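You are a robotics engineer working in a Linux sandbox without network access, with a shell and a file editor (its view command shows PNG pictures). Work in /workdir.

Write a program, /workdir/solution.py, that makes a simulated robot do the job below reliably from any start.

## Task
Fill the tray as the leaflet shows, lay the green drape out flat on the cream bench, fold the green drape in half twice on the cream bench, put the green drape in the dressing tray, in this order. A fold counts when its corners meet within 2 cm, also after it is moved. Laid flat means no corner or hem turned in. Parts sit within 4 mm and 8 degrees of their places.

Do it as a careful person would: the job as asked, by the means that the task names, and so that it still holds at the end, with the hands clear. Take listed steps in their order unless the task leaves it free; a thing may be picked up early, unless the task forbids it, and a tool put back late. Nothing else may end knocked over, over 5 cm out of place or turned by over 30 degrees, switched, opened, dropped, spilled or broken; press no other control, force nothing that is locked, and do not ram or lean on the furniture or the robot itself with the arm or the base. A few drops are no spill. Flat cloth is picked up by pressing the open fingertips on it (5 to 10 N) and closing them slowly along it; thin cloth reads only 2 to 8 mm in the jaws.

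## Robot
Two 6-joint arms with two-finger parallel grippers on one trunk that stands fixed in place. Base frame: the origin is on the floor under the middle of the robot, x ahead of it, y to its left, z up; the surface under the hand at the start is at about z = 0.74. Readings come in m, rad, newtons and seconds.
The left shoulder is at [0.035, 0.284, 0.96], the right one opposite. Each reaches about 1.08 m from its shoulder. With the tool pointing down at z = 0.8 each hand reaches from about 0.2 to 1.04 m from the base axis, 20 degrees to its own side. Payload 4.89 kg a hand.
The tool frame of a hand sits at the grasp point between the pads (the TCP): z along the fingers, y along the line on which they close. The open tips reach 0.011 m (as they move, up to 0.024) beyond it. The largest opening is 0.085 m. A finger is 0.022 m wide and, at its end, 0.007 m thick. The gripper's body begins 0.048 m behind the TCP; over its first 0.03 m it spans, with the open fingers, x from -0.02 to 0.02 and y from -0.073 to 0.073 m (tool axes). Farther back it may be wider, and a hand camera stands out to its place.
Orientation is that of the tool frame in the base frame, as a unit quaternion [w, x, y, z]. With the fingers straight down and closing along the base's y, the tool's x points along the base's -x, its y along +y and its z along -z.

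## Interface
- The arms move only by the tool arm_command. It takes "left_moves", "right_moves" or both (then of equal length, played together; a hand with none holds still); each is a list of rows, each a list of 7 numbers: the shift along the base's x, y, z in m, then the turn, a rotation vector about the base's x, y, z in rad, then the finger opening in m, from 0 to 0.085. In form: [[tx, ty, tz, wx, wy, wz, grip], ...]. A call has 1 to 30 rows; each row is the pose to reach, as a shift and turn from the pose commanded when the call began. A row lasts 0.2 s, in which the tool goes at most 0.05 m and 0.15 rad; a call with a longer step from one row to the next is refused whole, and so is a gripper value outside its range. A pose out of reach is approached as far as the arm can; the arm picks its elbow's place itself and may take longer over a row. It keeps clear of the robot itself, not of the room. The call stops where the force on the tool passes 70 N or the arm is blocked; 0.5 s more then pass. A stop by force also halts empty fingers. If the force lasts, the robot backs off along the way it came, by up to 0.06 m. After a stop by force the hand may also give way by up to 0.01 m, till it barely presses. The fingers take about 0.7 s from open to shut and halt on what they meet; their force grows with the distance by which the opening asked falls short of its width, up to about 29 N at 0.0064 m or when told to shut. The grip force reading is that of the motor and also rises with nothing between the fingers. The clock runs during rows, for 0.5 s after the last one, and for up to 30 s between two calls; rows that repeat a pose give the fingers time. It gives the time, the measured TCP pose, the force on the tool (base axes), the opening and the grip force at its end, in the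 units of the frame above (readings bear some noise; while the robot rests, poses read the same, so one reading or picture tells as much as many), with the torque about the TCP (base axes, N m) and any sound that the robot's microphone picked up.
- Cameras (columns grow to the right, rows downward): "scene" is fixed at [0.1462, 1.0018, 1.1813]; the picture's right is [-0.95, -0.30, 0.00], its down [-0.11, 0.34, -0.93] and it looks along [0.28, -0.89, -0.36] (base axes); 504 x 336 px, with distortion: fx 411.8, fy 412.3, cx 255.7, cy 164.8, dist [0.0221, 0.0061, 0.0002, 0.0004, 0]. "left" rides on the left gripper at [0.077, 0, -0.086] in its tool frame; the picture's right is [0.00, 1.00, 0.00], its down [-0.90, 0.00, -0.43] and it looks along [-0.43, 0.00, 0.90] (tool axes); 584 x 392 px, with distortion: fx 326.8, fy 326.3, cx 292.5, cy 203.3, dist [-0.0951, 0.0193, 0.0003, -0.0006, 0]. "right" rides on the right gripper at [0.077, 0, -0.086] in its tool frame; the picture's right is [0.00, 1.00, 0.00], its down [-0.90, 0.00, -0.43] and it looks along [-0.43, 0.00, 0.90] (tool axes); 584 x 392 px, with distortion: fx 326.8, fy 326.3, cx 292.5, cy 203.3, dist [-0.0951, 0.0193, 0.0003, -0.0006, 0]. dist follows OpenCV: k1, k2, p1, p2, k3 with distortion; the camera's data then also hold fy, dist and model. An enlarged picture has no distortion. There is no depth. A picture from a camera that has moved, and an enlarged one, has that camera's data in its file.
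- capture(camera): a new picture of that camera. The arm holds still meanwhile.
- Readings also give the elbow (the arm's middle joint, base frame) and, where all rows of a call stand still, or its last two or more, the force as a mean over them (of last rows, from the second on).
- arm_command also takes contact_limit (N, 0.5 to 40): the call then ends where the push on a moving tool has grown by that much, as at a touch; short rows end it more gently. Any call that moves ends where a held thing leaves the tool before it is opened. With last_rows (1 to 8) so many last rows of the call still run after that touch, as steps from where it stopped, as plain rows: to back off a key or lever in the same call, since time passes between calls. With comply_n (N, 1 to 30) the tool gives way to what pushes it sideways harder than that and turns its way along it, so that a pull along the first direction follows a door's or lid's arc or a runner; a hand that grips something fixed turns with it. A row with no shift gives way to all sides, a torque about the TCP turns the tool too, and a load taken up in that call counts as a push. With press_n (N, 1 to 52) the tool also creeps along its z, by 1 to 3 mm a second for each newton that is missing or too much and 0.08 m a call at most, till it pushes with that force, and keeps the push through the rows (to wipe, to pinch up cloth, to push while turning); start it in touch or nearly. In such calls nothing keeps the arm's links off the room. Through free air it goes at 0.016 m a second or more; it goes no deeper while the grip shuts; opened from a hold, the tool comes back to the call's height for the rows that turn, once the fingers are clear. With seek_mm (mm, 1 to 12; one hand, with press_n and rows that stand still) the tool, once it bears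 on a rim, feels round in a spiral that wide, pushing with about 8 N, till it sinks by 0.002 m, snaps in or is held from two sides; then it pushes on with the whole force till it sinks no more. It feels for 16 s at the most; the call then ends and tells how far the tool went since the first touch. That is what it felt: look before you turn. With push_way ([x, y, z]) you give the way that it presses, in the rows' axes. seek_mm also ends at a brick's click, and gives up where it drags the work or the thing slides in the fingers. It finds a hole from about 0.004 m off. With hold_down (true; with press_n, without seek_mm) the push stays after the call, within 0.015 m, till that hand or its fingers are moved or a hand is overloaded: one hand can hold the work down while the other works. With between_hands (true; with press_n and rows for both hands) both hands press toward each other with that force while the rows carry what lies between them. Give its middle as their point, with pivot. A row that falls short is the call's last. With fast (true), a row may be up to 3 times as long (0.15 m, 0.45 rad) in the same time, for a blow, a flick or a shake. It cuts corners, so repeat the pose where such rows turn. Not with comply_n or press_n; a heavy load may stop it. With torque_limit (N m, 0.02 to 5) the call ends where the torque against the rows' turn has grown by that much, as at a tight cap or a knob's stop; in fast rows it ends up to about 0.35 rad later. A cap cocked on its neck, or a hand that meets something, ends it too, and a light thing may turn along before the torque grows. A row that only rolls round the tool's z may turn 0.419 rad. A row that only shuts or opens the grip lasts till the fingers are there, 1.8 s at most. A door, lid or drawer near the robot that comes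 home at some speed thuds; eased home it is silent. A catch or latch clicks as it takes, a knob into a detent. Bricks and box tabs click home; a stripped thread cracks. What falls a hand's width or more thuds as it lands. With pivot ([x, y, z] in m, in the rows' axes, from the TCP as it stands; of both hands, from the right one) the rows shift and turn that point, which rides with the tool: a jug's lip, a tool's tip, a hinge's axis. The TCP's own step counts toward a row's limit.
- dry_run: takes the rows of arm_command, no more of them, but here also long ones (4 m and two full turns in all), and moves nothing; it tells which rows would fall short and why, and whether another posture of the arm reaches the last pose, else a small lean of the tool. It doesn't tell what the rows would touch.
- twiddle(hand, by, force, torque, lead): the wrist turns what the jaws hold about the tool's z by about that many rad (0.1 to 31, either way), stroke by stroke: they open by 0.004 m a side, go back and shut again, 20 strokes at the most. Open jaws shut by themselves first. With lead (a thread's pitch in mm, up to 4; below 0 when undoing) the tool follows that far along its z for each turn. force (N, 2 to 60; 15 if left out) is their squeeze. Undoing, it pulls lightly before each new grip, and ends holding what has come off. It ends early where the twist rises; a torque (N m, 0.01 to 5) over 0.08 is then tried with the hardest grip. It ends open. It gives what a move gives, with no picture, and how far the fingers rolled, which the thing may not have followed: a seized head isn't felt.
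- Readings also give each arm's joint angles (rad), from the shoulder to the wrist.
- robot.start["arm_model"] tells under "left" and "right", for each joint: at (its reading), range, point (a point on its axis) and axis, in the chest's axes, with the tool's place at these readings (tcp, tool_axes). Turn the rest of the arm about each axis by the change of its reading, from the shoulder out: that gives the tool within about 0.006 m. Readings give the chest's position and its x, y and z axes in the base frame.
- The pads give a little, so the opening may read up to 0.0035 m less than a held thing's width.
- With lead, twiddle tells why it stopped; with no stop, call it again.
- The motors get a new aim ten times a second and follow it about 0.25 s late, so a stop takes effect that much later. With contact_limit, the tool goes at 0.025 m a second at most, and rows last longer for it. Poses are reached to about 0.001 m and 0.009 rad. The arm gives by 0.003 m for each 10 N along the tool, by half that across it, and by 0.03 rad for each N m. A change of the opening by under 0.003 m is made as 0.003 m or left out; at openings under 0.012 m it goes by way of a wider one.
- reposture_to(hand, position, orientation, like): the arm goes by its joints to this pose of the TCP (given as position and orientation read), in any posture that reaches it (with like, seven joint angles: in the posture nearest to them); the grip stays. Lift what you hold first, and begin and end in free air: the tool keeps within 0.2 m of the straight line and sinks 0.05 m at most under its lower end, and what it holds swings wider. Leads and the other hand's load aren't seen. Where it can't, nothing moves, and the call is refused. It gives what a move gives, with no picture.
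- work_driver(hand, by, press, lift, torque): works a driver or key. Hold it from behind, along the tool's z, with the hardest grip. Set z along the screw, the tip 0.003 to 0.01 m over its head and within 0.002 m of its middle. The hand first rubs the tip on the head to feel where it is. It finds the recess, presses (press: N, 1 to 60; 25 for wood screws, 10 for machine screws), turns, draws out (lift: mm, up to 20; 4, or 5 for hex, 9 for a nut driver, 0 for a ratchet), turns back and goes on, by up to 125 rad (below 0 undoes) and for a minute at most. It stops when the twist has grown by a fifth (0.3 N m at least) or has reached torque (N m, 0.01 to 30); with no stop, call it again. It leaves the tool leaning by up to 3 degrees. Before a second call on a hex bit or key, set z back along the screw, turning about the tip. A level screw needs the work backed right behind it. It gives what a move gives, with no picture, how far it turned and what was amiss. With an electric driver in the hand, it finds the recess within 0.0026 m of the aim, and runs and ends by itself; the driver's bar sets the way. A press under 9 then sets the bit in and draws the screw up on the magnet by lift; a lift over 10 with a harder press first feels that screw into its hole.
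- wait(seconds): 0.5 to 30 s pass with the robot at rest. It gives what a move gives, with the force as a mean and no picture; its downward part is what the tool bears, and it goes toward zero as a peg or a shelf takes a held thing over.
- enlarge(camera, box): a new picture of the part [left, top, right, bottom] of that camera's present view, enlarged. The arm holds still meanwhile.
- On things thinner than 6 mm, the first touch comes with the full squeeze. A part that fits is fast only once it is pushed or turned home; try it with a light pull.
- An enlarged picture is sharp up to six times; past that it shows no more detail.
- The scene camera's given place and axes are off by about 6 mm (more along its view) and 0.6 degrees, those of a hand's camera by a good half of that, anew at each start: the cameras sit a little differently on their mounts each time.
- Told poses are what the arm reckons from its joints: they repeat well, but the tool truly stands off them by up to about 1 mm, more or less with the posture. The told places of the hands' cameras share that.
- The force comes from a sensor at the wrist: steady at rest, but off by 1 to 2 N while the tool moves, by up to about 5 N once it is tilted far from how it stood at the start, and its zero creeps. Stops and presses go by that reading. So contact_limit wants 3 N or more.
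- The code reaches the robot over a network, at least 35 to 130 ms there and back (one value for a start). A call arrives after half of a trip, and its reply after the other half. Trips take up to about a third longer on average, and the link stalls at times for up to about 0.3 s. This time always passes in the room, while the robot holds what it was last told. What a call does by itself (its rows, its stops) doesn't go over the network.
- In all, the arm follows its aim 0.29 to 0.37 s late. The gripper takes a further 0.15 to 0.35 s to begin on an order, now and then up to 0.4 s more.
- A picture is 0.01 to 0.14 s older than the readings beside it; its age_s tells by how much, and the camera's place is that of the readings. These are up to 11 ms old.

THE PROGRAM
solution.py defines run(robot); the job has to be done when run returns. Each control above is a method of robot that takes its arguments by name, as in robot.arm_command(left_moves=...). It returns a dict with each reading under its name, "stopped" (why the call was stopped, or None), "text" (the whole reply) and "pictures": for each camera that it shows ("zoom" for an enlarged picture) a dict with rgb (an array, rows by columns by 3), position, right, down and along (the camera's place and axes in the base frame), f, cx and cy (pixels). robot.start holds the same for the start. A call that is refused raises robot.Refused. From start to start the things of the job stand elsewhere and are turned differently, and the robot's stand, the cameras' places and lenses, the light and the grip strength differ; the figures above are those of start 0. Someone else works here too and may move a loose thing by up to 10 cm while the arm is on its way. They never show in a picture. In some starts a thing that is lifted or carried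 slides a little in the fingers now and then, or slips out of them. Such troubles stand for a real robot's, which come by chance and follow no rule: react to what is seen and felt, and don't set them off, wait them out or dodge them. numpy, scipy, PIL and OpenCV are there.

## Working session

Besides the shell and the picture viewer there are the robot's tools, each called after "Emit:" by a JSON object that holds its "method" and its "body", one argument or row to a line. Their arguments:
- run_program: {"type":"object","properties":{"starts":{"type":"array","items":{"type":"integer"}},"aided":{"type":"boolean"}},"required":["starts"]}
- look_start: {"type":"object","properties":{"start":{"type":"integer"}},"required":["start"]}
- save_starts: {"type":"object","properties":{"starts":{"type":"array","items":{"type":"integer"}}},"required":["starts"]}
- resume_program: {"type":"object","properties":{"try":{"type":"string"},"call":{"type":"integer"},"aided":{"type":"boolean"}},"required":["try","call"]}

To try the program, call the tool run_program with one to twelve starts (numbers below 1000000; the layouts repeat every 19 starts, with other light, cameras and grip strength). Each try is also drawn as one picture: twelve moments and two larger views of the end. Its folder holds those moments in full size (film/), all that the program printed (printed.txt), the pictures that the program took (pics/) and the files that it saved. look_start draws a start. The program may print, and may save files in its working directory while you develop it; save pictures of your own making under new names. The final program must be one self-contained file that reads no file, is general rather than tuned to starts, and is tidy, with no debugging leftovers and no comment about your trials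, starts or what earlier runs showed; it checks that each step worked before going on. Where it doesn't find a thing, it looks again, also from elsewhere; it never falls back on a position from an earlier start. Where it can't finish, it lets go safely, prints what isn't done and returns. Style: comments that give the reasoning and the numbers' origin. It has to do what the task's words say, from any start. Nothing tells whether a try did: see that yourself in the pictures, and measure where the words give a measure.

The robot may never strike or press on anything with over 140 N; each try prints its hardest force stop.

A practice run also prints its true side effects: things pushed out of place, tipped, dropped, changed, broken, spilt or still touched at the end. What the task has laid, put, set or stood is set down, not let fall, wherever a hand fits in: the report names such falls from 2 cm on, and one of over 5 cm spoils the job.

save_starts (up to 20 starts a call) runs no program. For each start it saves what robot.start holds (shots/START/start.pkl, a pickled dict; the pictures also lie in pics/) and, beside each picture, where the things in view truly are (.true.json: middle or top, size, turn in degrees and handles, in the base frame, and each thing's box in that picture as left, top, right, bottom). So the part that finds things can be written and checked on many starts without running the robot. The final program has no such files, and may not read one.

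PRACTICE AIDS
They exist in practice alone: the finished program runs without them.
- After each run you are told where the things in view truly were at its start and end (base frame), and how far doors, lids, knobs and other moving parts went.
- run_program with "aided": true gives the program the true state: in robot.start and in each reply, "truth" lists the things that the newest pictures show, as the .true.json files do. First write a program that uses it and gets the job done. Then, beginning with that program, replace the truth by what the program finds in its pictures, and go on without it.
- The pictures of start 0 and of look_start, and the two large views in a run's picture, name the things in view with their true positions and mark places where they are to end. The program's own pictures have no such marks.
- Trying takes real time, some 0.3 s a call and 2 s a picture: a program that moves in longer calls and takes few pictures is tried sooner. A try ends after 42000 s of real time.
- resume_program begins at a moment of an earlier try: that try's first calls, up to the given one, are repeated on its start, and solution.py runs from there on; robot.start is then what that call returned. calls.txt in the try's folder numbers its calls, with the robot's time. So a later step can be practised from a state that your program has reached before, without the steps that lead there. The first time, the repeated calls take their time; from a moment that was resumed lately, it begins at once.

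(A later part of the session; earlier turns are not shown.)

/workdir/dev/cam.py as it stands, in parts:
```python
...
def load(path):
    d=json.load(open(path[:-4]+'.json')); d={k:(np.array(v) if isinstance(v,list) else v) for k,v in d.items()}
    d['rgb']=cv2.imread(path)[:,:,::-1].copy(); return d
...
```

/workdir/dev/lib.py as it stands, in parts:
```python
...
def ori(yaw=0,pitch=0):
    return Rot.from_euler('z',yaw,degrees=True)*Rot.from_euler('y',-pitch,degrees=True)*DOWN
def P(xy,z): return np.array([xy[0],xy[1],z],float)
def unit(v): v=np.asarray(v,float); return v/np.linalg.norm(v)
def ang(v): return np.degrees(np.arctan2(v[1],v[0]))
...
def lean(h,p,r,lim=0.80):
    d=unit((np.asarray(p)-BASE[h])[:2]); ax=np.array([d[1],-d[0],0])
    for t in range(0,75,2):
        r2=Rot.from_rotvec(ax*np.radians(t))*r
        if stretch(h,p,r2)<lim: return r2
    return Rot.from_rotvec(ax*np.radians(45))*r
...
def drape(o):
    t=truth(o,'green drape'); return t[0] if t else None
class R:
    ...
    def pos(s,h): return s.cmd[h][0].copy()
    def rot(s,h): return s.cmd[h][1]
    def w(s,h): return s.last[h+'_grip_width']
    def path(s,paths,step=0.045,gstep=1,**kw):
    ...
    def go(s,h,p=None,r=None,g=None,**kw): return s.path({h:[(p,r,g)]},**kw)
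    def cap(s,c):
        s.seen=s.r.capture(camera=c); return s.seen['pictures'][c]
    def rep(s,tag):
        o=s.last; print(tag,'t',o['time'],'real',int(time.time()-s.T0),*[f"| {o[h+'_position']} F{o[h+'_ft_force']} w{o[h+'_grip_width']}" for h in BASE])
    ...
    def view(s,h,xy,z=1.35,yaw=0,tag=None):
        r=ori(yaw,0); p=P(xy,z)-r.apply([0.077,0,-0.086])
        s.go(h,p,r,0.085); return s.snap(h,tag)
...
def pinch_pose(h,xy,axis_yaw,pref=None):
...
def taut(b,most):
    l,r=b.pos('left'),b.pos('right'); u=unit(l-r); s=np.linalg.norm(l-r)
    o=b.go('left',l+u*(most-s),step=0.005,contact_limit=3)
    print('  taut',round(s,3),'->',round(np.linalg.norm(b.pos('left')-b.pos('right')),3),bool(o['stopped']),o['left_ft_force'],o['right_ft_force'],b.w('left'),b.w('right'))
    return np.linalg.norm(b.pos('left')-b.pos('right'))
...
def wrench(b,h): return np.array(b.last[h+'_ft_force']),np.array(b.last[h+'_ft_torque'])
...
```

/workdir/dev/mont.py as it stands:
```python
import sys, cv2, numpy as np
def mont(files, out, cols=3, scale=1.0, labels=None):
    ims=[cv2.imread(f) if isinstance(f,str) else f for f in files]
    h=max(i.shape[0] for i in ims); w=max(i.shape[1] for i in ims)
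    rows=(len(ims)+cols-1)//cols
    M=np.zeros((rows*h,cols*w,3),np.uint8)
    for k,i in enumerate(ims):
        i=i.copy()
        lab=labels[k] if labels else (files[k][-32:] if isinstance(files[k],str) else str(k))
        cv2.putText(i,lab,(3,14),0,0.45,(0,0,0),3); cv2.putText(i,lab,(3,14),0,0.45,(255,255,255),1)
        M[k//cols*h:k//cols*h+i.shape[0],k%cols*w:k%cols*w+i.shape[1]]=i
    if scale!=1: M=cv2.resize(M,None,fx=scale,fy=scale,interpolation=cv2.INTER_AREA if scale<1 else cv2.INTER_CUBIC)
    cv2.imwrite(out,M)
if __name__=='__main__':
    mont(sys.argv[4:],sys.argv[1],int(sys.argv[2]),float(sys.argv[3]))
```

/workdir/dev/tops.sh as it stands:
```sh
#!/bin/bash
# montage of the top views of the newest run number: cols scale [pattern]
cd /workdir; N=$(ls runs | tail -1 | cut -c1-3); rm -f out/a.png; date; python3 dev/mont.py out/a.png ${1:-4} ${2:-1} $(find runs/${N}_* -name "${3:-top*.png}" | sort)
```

Emit:
{"method": "run_program", "body": {
  "starts": [4,8,9,10],
  "aided": true
}}

```text
start 4: the program ran to its end; ended at 104 s after 43 calls; force stops 0; side effects: none; picture: runs/011_start4/film.png
truly, at the start (base frame, m): steel gallipot middle [0.552, -0.019, 0.76], turned 27.0 degrees; steel gallipot middle [0.549, -0.13, 0.76], turned 39.0 degrees; small iodine vial middle [0.543, -0.228, 0.779], turned -91.0 degrees; small spirit vial middle [0.565, -0.43, 0.779], turned -17.0 degrees; capped suture tube middle [0.56, -0.342, 0.778], turned 144.0 degrees; green drape middle [0.774, 0.222, 0.759], its own corners [[0.735, 0.242, 0.741], [0.684, 0.124, 0.741], [0.834, 0.23, 0.741], [0.824, 0.37, 0.741]], 26% lying open; cream bench top [0.873, 0.021, 0.74], turned -90.0 degrees; dressing tray top [0.773, -0.164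, 0.744], turned -90.0 degrees; dressing tray middle [0.773, -0.224, 0.751], turned -90.0 degrees
truly, at the end (base frame, m): steel gallipot middle [0.552, -0.019, 0.76], turned 27.0 degrees; steel gallipot middle [0.549, -0.13, 0.76], turned 39.0 degrees; small iodine vial middle [0.543, -0.228, 0.779], turned -91.0 degrees; small spirit vial middle [0.565, -0.43, 0.779], turned -17.0 degrees; capped suture tube middle [0.56, -0.342, 0.778], turned 144.0 degrees; green drape middle [0.871, 0.235, 0.752], its own corners [[0.881, 0.18, 0.741], [0.856, 0.355, 0.769], [0.856, 0.087, 0.753], [0.747, 0.093, 0.741]], 26% lying open; cream bench top [0.873, 0.021, 0.74], turned -90.0 degrees; dressing tray top [0.773, -0.164, 0.744], turned -90.0 degrees
  pinch left 47 0 op 0.046 rows 12 ['8N/33', '9N/18', '8N/-4'] -> 0.0031 9.6 t 15.3
  kite [[0.769, 0.272, 0.752], [0.796, 0.453, 0.806], [0.652, 0.275, 0.741], [0.572, 0.182, 0.741]] 0.36
  pinch right 96 0 op 0.046 rows 12 ['7N/-7'] -> 0.0027 8.3 t 45.3
SHORT right 0.006 []
  taut 0.308 -> 0.376 True [0.8, -3.1, 0.7] [-0.9, 3.3, -0.2] 0.0027 0.0027
SHORT right 0.006 []
SHORT right 0.006 []
  AQ [[0.86, 0.228, 0.751], [0.813, 0.411, 0.768], [0.698, 0.163, 0.741], [0.841, 0.038, 0.741]] 0.39
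SHORT right 0.006 []
  pinch right 38 0 op 0.046 rows 12 ['6N/11'] -> 0.0041 8.2 t 80.6
SHORT right 0.006 []
  taut 0.264 -> 0.285 True [-0.1, -2.1, -0.6] [0.4, 2.1, -0.6] 0.0027 0.0037
SHORT right 0.007 []
SHORT right 0.006 []
  flat [[0.881, 0.18, 0.741], [0.856, 0.355, 0.769], [0.856, 0.087, 0.753], [0.747, 0.093, 0.741]] 0.26
end t 103.5 real 1232 | [0.6649, 0.2808, 1.2142] F[-0.7, -0.7, -0.4] w0.0853 | [0.4984, -0.199, 1.1442] F[0.4, 0.0, -0.3] w0.0503

start 8: the program ran to its end; ended at 88 s after 43 calls; force stops 0; side effects: none; picture: runs/011_start8/film.png
truly, at the start (base frame, m): steel gallipot middle [0.563, 0.042, 0.76], turned 68.0 degrees; steel gallipot middle [0.539, -0.19, 0.76], turned 112.0 degrees; small iodine vial middle [0.552, -0.042, 0.779], turned -107.0 degrees; small spirit vial middle [0.534, -0.306, 0.779], turned 164.0 degrees; capped suture tube middle [0.499, -0.391, 0.778], turned -130.0 degrees; green drape middle [0.751, 0.179, 0.759], its own corners [[0.721, 0.19, 0.741], [0.663, 0.083, 0.741], [0.805, 0.194, 0.741], [0.801, 0.321, 0.741]], 26% lying open; cream bench top [0.823, 0.021, 0.74], turned -90.0 degrees; dressing tray top [0.723, -0.164, 0.744], turned -90.0 degrees; dressing tray middle [0.723, -0.224, 0.751], turned -90.0 degrees; leaflet middle [0.986, -0.192, 0.873], turned -94.0 degrees
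truly, at the end (base frame, m): steel gallipot middle [0.563, 0.042, 0.76], turned 68.0 degrees; steel gallipot middle [0.539, -0.19, 0.76], turned 112.0 degrees; small iodine vial middle [0.552, -0.042, 0.779], turned -107.0 degrees; small spirit vial middle [0.534, -0.306, 0.779], turned 164.0 degrees; capped suture tube middle [0.499, -0.391, 0.778], turned -130.0 degrees; green drape middle [0.708, 0.257, 0.743], its own corners [[0.799, 0.081, 0.765], [0.824, 0.391, 0.742], [0.514, 0.448, 0.741], [0.535, 0.066, 0.763]], 84% lying open; cream bench top [0.823, 0.021, 0.74], turned -90.0 degrees; dressing tray top [0.723, -0.164, 0.744], turned -90.0 degrees
stopped stopped in row 9 (left hand): the held thing left the tool; the commanded pose is now the 
  pinch left 42 0 op 0.046 rows 12 ['6N/36', '9N/18', '8N/-11'] -> 0.0173 2.5 t 16.0
  kite [[0.654, 0.198, 0.747], [0.757, 0.454, 0.783], [0.626, 0.247, 0.741], [0.665, 0.044, 0.741]] 0.4
  pinch right -25 0 op 0.046 rows 12 ['9N/-9'] -> 0.0035 8.4 t 38.5
  taut 0.352 -> 0.389 True [-0.1, -3.1, 0.2] [-0.7, 3.1, -0.2] 0.0024 0.0035
  AQ [[0.54, 0.229, 0.741], [0.739, 0.426, 0.753], [0.637, 0.183, 0.746], [0.839, 0.054, 0.741]] 0.51
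  pinch right 7 0 op 0.046 rows 12 ['9N/-4'] -> 0.0029 9.4 t 66.0
SHORT right 0.006 []
  taut 0.276 -> 0.293 True [-1.1, -1.2, 0.1] [-0.2, 1.3, -0.3] 0.0024 0.0029
  flat [[0.799, 0.081, 0.765], [0.824, 0.391, 0.742], [0.514, 0.448, 0.741], [0.535, 0.066, 0.763]] 0.84
end t 87.9 real 887 | [0.6146, 0.281, 1.214] F[-0.6, 0.2, 0.3] w0.0851 | [0.5004, -0.1997, 1.1449] F[0.1, 0.4, -0.5] w0.0504

start 9: the program ran to its end; ended at 109 s after 43 calls; force stops 0; side effects: none; picture: runs/011_start9/film.png
truly, at the start (base frame, m): steel gallipot middle [0.55, 0.109, 0.76], turned 178.0 degrees; steel gallipot middle [0.506, -0.066, 0.76], turned -47.0 degrees; small iodine vial middle [0.53, -0.286, 0.779], turned -87.0 degrees; small spirit vial middle [0.524, -0.367, 0.779], turned -137.0 degrees; capped suture tube middle [0.471, -0.181, 0.778], turned 142.0 degrees; green drape middle [0.792, 0.314, 0.759], its own corners [[0.761, 0.328, 0.741], [0.665, 0.262, 0.741], [0.854, 0.296, 0.742], [0.937, 0.405, 0.749]], 25% lying open; cream bench top [0.823, 0.071, 0.74], turned -90.0 degrees; dressing tray top [0.723, -0.114, 0.744], turned -90.0 degrees; dressing tray middle [0.723, -0.174, 0.751], turned -90.0 degrees
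truly, at the end (base frame, m): steel gallipot middle [0.55, 0.109, 0.76], turned 178.0 degrees; steel gallipot middle [0.506, -0.066, 0.76], turned -47.0 degrees; small iodine vial middle [0.53, -0.286, 0.779], turned -87.0 degrees; small spirit vial middle [0.524, -0.367, 0.779], turned -137.0 degrees; capped suture tube middle [0.471, -0.181, 0.778], turned 142.0 degrees; green drape middle [0.798, 0.284, 0.753], its own corners [[0.804, 0.225, 0.741], [0.843, 0.403, 0.767], [0.84, 0.153, 0.79], [0.697, 0.179, 0.758]], 26% lying open; cream bench top [0.823, 0.071, 0.74], turned -90.0 degrees; dressing tray top [0.723, -0.114, 0.744], turned -90.0 degrees
  pinch left 18 0 op 0.046 rows 12 ['6N/25', '7N/-11'] -> 0.0032 7.8 t 16.6
  kite [[0.702, 0.313, 0.774], [0.755, 0.503, 0.817], [0.578, 0.322, 0.741], [0.512, 0.223, 0.741]] 0.38
  pinch right 100 0 op 0.046 rows 12 ['7N/10'] -> 0.0029 8.8 t 51.6
SHORT right 0.006 []
  taut 0.316 -> 0.389 True [0.2, -3.1, 0.5] [-1.0, 3.0, -0.3] 0.0032 0.0029
  AQ [[0.857, 0.315, 0.746], [0.763, 0.478, 0.783], [0.638, 0.221, 0.741], [0.79, 0.122, 0.741]] 0.41
  pinch right 37 0 op 0.046 rows 12 ['7N/-28', '8N/5'] -> 0.0032 8.8 t 87.1
SHORT right 0.007 []
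SHORT right 0.007 []
  taut 0.272 -> 0.281 True [0.2, -2.9, 0.5] [-0.5, 2.7, -0.4] 0.0029 0.0032
SHORT right 0.008 []
SHORT right 0.007 []
  flat [[0.804, 0.225, 0.741], [0.843, 0.403, 0.767], [0.84, 0.153, 0.79], [0.697, 0.179, 0.758]] 0.26
end t 108.9 real 1386 | [0.6152, 0.3314, 1.2143] F[0.0, -0.3, -0.3] w0.0853 | [0.4986, -0.2002, 1.1431] F[0.1, 0.4, -0.6] w0.0499

start 10: the program ran to its end; ended at 105 s after 43 calls; force stops 0; side effects: none; picture: runs/011_start10/film.png
truly, at the start (base frame, m): steel gallipot middle [0.632, 0.044, 0.76], turned 167.0 degrees; steel gallipot middle [0.551, -0.04, 0.76], turned 41.0 degrees; small iodine vial middle [0.591, -0.208, 0.779], turned 27.0 degrees; small spirit vial middle [0.542, -0.281, 0.779], turned 98.0 degrees; capped suture tube middle [0.633, -0.485, 0.778], turned -138.0 degrees; green drape middle [0.728, 0.221, 0.759], its own corners [[0.693, 0.229, 0.741], [0.605, 0.156, 0.741], [0.788, 0.227, 0.741], [0.855, 0.33, 0.741]], 25% lying open; cream bench top [0.873, 0.021, 0.74], turned -90.0 degrees; dressing tray top [0.773, -0.164, 0.744], turned -90.0 degrees; dressing tray middle [0.773, -0.224, 0.751], turned -90.0 degrees
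truly, at the end (base frame, m): steel gallipot middle [0.632, 0.044, 0.76], turned 167.0 degrees; steel gallipot middle [0.551, -0.04, 0.76], turned 41.0 degrees; small iodine vial middle [0.591, -0.208, 0.779], turned 27.0 degrees; small spirit vial middle [0.542, -0.281, 0.779], turned 98.0 degrees; capped suture tube middle [0.633, -0.485, 0.778], turned -138.0 degrees; green drape middle [0.802, 0.199, 0.75], its own corners [[0.852, 0.086, 0.757], [0.93, 0.355, 0.741], [0.891, 0.034, 0.743], [0.551, 0.198, 0.758]], 42% lying open; cream bench top [0.873, 0.021, 0.74], turned -90.0 degrees; dressing tray top [0.773, -0.164, 0.744], turned -90.0 degrees
  pinch left 28 0 op 0.046 rows 12 ['7N/29', '8N/-3'] -> 0.004 7.4 t 12.5
  kite [[0.901, 0.394, 0.741], [0.792, 0.461, 0.81], [0.778, 0.307, 0.744], [0.608, 0.201, 0.745]] 0.36
  pinch right 114 25 op 0.046 rows 12 ['10N/-7'] -> 0.0076 10.1 t 43.5
SHORT right 0.007 []
SHORT right 0.006 []
  taut 0.242 -> 0.345 True [0.9, -2.4, 0.7] [-1.0, 2.4, -1.2] 0.0029 0.0051
SHORT right 0.006 []
SHORT right 0.007 []
SHORT right 0.008 []
SHORT right 0.007 []
  AQ [[0.706, 0.19, 0.741], [0.812, 0.381, 0.774], [0.792, 0.138, 0.741], [0.865, 0.012, 0.746]] 0.31
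SHORT right 0.007 []
  pinch right 28 10 op 0.046 rows 12 ['10N/-18', '10N/1'] -> 0.0036 9.8 t 83.5
SHORT right 0.007 []
  taut 0.204 -> 0.206 True [0.3, -1.9, 0.3] [0.4, 1.9, -1.1] 0.0029 0.0032
SHORT right 0.006 []
  flat [[0.852, 0.086, 0.757], [0.93, 0.355, 0.741], [0.891, 0.034, 0.743], [0.551, 0.198, 0.758]] 0.42
end t 105.3 real 1356 | [0.6661, 0.2812, 1.2145] F[0.2, 0.3, 0.4] w0.0851 | [0.497, -0.1978, 1.1454] F[0.0, 0.1, -1.6] w0.0496
```

```bash
cd /workdir; dev/tops.sh 3 0.9
```

```text
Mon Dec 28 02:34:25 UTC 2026
```

View /workdir/out/a.png

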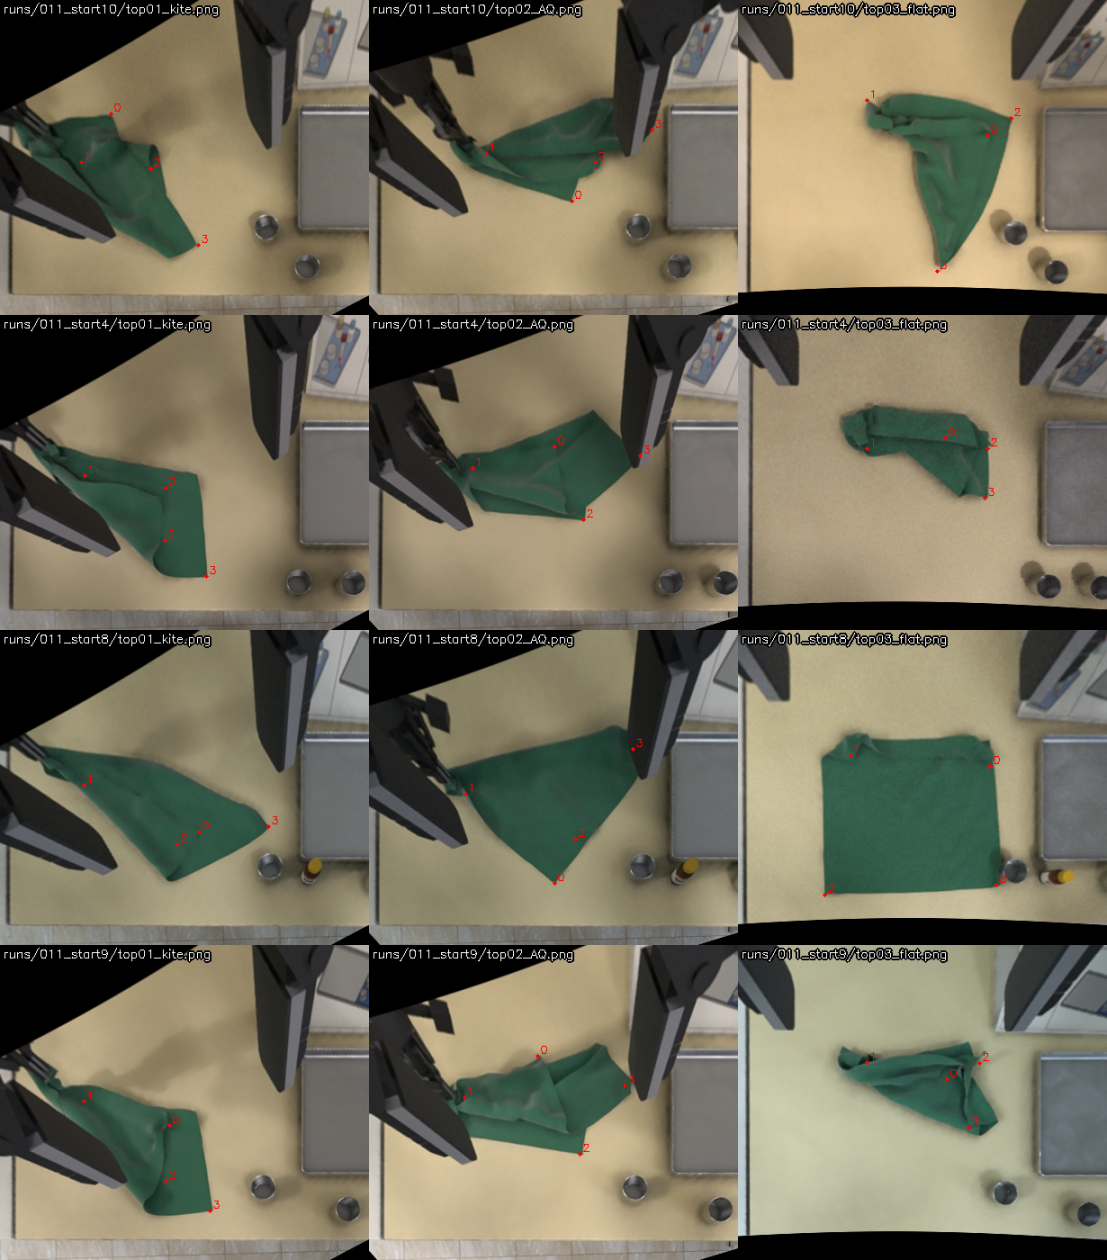

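```bash
cd /workdir; sed 's/ s arm_command//' runs/011_start4/calls.txt | tr '\n' ';'; ls runs/011_start4/film; python3 - <<'E'
import sys,glob,cv2; sys.path.insert(0,'dev'); from mont import mont
ims=[];lab=[]
for s in (4,9):
    for f in sorted(glob.glob(f'runs/011_start{s}/film/*.png'))[2:8]:
        im=cv2.imread(f); ims.append(im); lab.append(f'{s} {f[-10:]}')
print(im.shape); mont(ims,'out/a.png',4,1500/4/im.shape[1],lab)
E
```

```text
1 1.9;2 2.1 s capture;3 4.5;4 6.2;5 7.3;6 8.3;7 9.4;8 10.4;9 11.6;10 15.3;11 17.5;12 20.3;13 21.9;14 27.1;15 29.0;16 29.1 s capture;17 32.2;18 33.9;19 35.1;20 45.3;21 47.2;22 50.4;23 54.2;24 58.3;25 59.9;26 61.2;27 65.1;28 65.2 s capture;29 68.3;30 69.7;31 70.8;32 80.6;33 82.6;34 85.5;35 87.5;36 92.0;37 92.2 s capture;38 92.3 s capture;39 96.2;40 97.5;41 100.9;42 103.5;43 103.6 s capture;00_0s.png
01_6s.png
02_17s.png
03_27s.png
04_32s.png
05_50s.png
06_58s.png
07_71s.png
08_81s.png
09_87s.png
10_103s.png
11_104s.png
(400, 640, 3)
```

View /workdir/out/a.png

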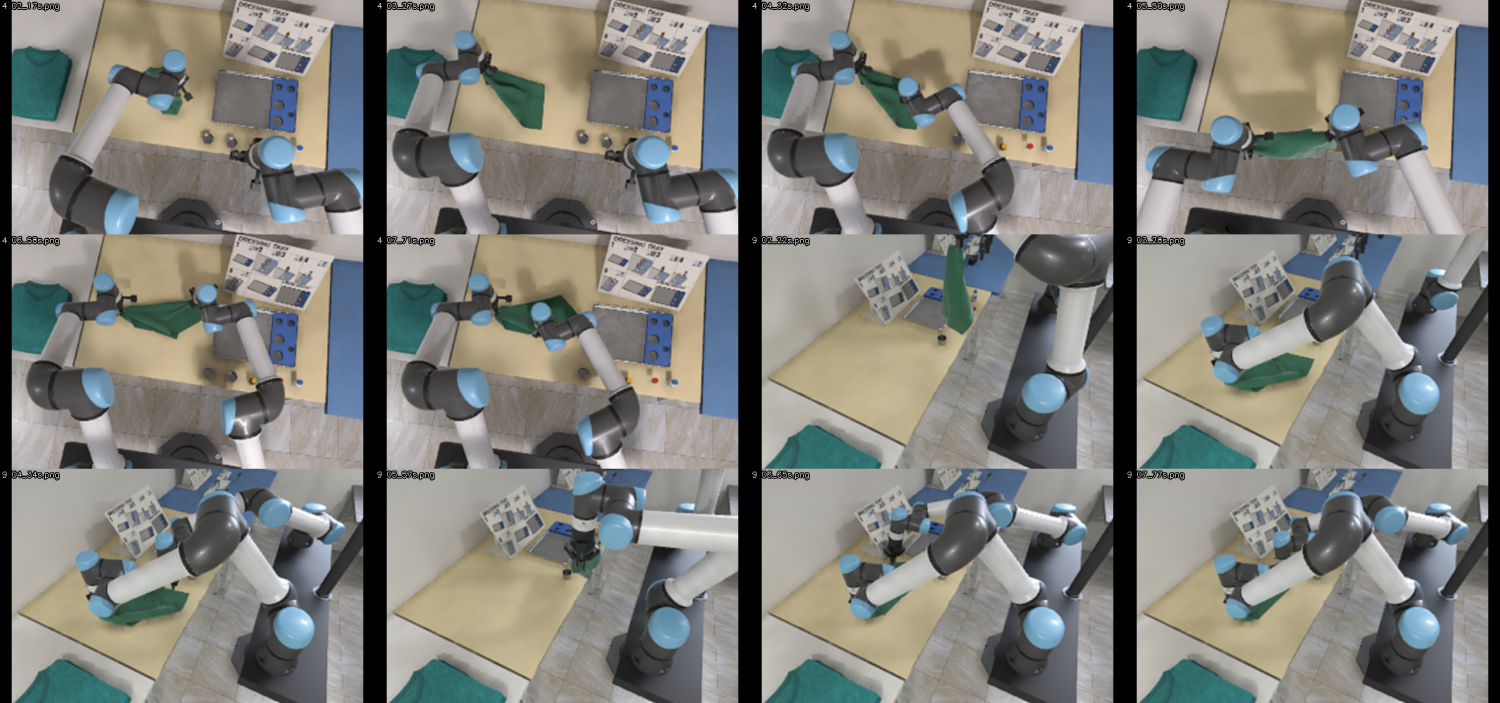

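```bash
cd /workdir
cat >> dev/lib.py <<'E'
UP=np.array([0,0,1.])
def pinch4(b,tg,opening=0.046,force=8,rows=12,level=3,pics=False,zs=ZB):
    ps={h:pinch_pose(h,xy,y) for h,(xy,y) in tg.items()}; o=(zs-ZB)*UP; log={h:[] for h in tg}
    b.path({h:[(p+o+0.05*UP,r,opening),(p+o+0.008*UP,),(None,)] for h,(p,r,y,t) in ps.items()}); W0={h:wrench(b,h) for h in tg}
    for k in range(level+1):
        b.path({h:[(None,)]*(4 if k==0 else 2) for h in tg},press_n=force,push_way=[0,0,-1]); fix={}
        for h in tg:
            F,T=wrench(b,h); F=F-W0[h][0]; T=T-W0[h][1]; r=b.rot(h)
            ax=unit(np.cross(r.apply([0,1,0]),UP)); lever=(T@ax-np.cross(r.apply([0,0,0.023]),F*[1,1,0])@ax)/max(F[2],1)
            log[h].append('%.0fN/%d'%(F[2],lever*1000))
            if abs(lever)>0.3*opening:
                s=np.sign(lever); q=Rot.from_rotvec(ax*s*np.radians(1.3)); piv=b.pos(h)+r.apply([0,s*(opening/2+0.003),0.023])
                fix[h]=[(piv+q.apply(b.pos(h)-piv)+0.0005*UP,q*r)]
        if not fix or k==level: break
        b.path(fix)
    t0=b.last['time']
    if pics: [b.cap(h) for h in tg]
    b.path({h:[(b.pos(h)+b.rot(h).apply([0.0003*(k%2),0,0]),None,g) for k,g in enumerate(np.linspace(opening,0,rows+1)[1:])]+[(None,)]*2 for h in tg},press_n=force,push_way=[0,0,-1])
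    if pics: [b.cap(h) for h in tg]
    print('  pinch',{h:(round(v[2]),v[3],log[h],b.w(h)) for h,v in ps.items()},'close %.1f s'%(b.last['time']-t0),'t',b.last['time'],'real',int(time.time()-b.T0))
    return {h:v[2] for h,v in ps.items()}
def corners(b,h='left'):
    return np.array(drape(b.seen)['own_corners'])[:,:2]
def tip_pose(h,xy,z,yaw,pitch=0):
    r=lean(h,P(xy,z+0.023),ori(yaw,pitch)); return P(xy,z)-r.apply([0,0,0.023]),r
E
cat > dev/e8.py <<'E'
def run(robot):
    b=R(robot); b.c=np.array([0.823,0.021]); front=b.c[0]-0.365; cy=b.c[1]
    b.go('left',[0.6,0.45,1.1],ori(0))
    for c,t,z in (([0.563,0.042],[0.7135,-0.3375],0.782),([0.552,-0.042],[0.8045,-0.3285],0.795)):
        b.path({'right':[(P(c,0.88),ori(0),0.07),(P(c,z),),(None,None,0)]})
        b.path({'right':[(P(c,z+0.095),),(P(t,z+0.095),),(P(t,z+0.005),)]}); b.go('right',None,None,b.w('right')+0.016); b.go('right',P(t,0.92))
    b.go('right',[0.5,-0.15,1.0])
    b.view('left',[front+0.08,cy+0.26],1.3,tag='begin'); c=corners(b)
    L,Rr=c[2],c[3]; e=unit(L-Rr); n=np.array([e[1],-e[0]])
    y=pinch4(b,{'left':(L-0.032*e+0.013*n,ang(n)),'right':(Rr+0.032*e+0.013*n,ang(n))},pics=True)
    xe=front+0.03; ys={'left':cy+0.39,'right':cy+0.09}; S=0.385
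    b.path({h:[(P(b.pos(h)+[0.1,0,0],0.95),),(P([xe+S+0.06,ys[h]],ZB+S+0.04),ori(0))] for h in ys},step=0.04)
    s=taut(b,0.36)-0.004; ys['left']=ys['right']+s
    prof=[(S+0.02,S+0.022),(S-0.07,S-0.03),(0.03,0.055),(0,0.028)]
    b.path({h:[(P([xe+x,ys[h]],ZB+z),ori(0)) for x,z in prof] for h in ys},step=0.035)
    b.cap('left'); b.cap('right')
    b.path({h:[(P(b.pos(h),ZB+0.026),),(None,None,0.052)] for h in ys},gstep=0.018)
    b.cap('left'); b.cap('right')
    b.path({h:[(P(b.pos(h),0.9),)] for h in ys})
    b.go('right',[0.5,-0.15,1.0],ori(0))
    b.view('left',[front+0.08,cy+0.26],1.3,tag='flat'); b.rep('end')
E
cat dev/lib.py dev/e8.py > solution.py
```

```text
(no output)
```

Emit:
{"method": "resume_program", "body": {
  "try": "runs/011_start8",
  "call": 43,
  "aided": true
}}

```text
start 8: the program ran to its end; ended at 150 s after 31 calls; force stops 0; side effects: none; picture: runs/012_start8/film.png
truly, at the start (base frame, m): steel gallipot middle [0.563, 0.042, 0.76], turned 68.0 degrees; steel gallipot middle [0.539, -0.19, 0.76], turned 112.0 degrees; small iodine vial middle [0.552, -0.042, 0.779], turned -107.0 degrees; small spirit vial middle [0.534, -0.306, 0.779], turned 164.0 degrees; capped suture tube middle [0.499, -0.391, 0.778], turned -130.0 degrees; green drape middle [0.751, 0.179, 0.759], its own corners [[0.721, 0.19, 0.741], [0.663, 0.083, 0.741], [0.805, 0.194, 0.741], [0.801, 0.321, 0.741]], 26% lying open; cream bench top [0.823, 0.021, 0.74], turned -90.0 degrees; dressing tray top [0.723, -0.164, 0.744], turned -90.0 degrees; dressing tray middle [0.723, -0.224, 0.751], turned -90.0 degrees; leaflet middle [0.986, -0.192, 0.873], turned -94.0 degrees
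truly, at the end (base frame, m): steel gallipot middle [0.714, -0.338, 0.764], turned 70.0 degrees; steel gallipot middle [0.539, -0.19, 0.76], turned 112.0 degrees; small iodine vial middle [0.804, -0.33, 0.783], turned -107.0 degrees; small spirit vial middle [0.534, -0.306, 0.779], turned 164.0 degrees; capped suture tube middle [0.499, -0.391, 0.778], turned -130.0 degrees; green drape middle [0.664, 0.258, 0.741], its own corners [[0.855, 0.056, 0.741], [0.85, 0.445, 0.758], [0.468, 0.443, 0.741], [0.464, 0.072, 0.743]], 98% lying open; cream bench top [0.823, 0.021, 0.74], turned -90.0 degrees; dressing tray top [0.723, -0.165, 0.744], turned -90.0 degrees; dressing tray middle [0.723, -0.225, 0.751], turned -90.0 degrees
  begin [[0.799, 0.081, 0.765], [0.824, 0.391, 0.742], [0.514, 0.448, 0.741], [0.532, 0.055, 0.749]] 0.84
  pinch {'left': (3, 0, ['6N/4'], 0.0072), 'right': (3, 0, ['11N/6'], 0.0077)} close 9.0 s t 129.3 real 160
SHORT right 0.007 []
  taut 0.3 -> 0.313 True [-0.2, -3.1, -1.0] [-2.8, 3.5, 1.4] 0.0024 0.0024
SHORT right 0.007 []
SHORT right 0.007 []
  flat [[0.855, 0.056, 0.741], [0.85, 0.445, 0.758], [0.468, 0.443, 0.741], [0.464, 0.072, 0.743]] 0.98
end t 150.1 real 294 | [0.6151, 0.2807, 1.2139] F[-1.0, 0.0, 0.3] w0.0851 | [0.5001, -0.1537, 0.9948] F[0.2, 0.5, -0.3] w0.0515
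```

```bash
cd /workdir; cat > dev/show.py <<'E'
import sys,glob,cv2,os; sys.path.insert(0,'/workdir/dev'); from mont import mont
# hand close-ups (cropped) + top views of the newest run
D=sorted(glob.glob('/workdir/runs/*'))[-1]; ims=[];lab=[]
import json
for f in sorted(glob.glob(D+'/pics/*.png')):
    j=json.load(open(f[:-4]+'.json'))
    if j['position'][2]<0.93: ims.append(cv2.imread(f)[40:390,90:500]); lab.append(f[-13:-4])
if len(sys.argv)>3: ims=ims[:0]; lab=lab[:0]
for f in sorted(glob.glob(D+'/top*.png')): ims.append(cv2.imread(f)); lab.append(os.path.basename(f))
mont(ims,'/workdir/out/a.png',int(sys.argv[1]),float(sys.argv[2]),lab); print(D)
E
rm -f out/a.png; python3 dev/show.py 5 0.75
```

```text
/workdir/runs/012_start8
```

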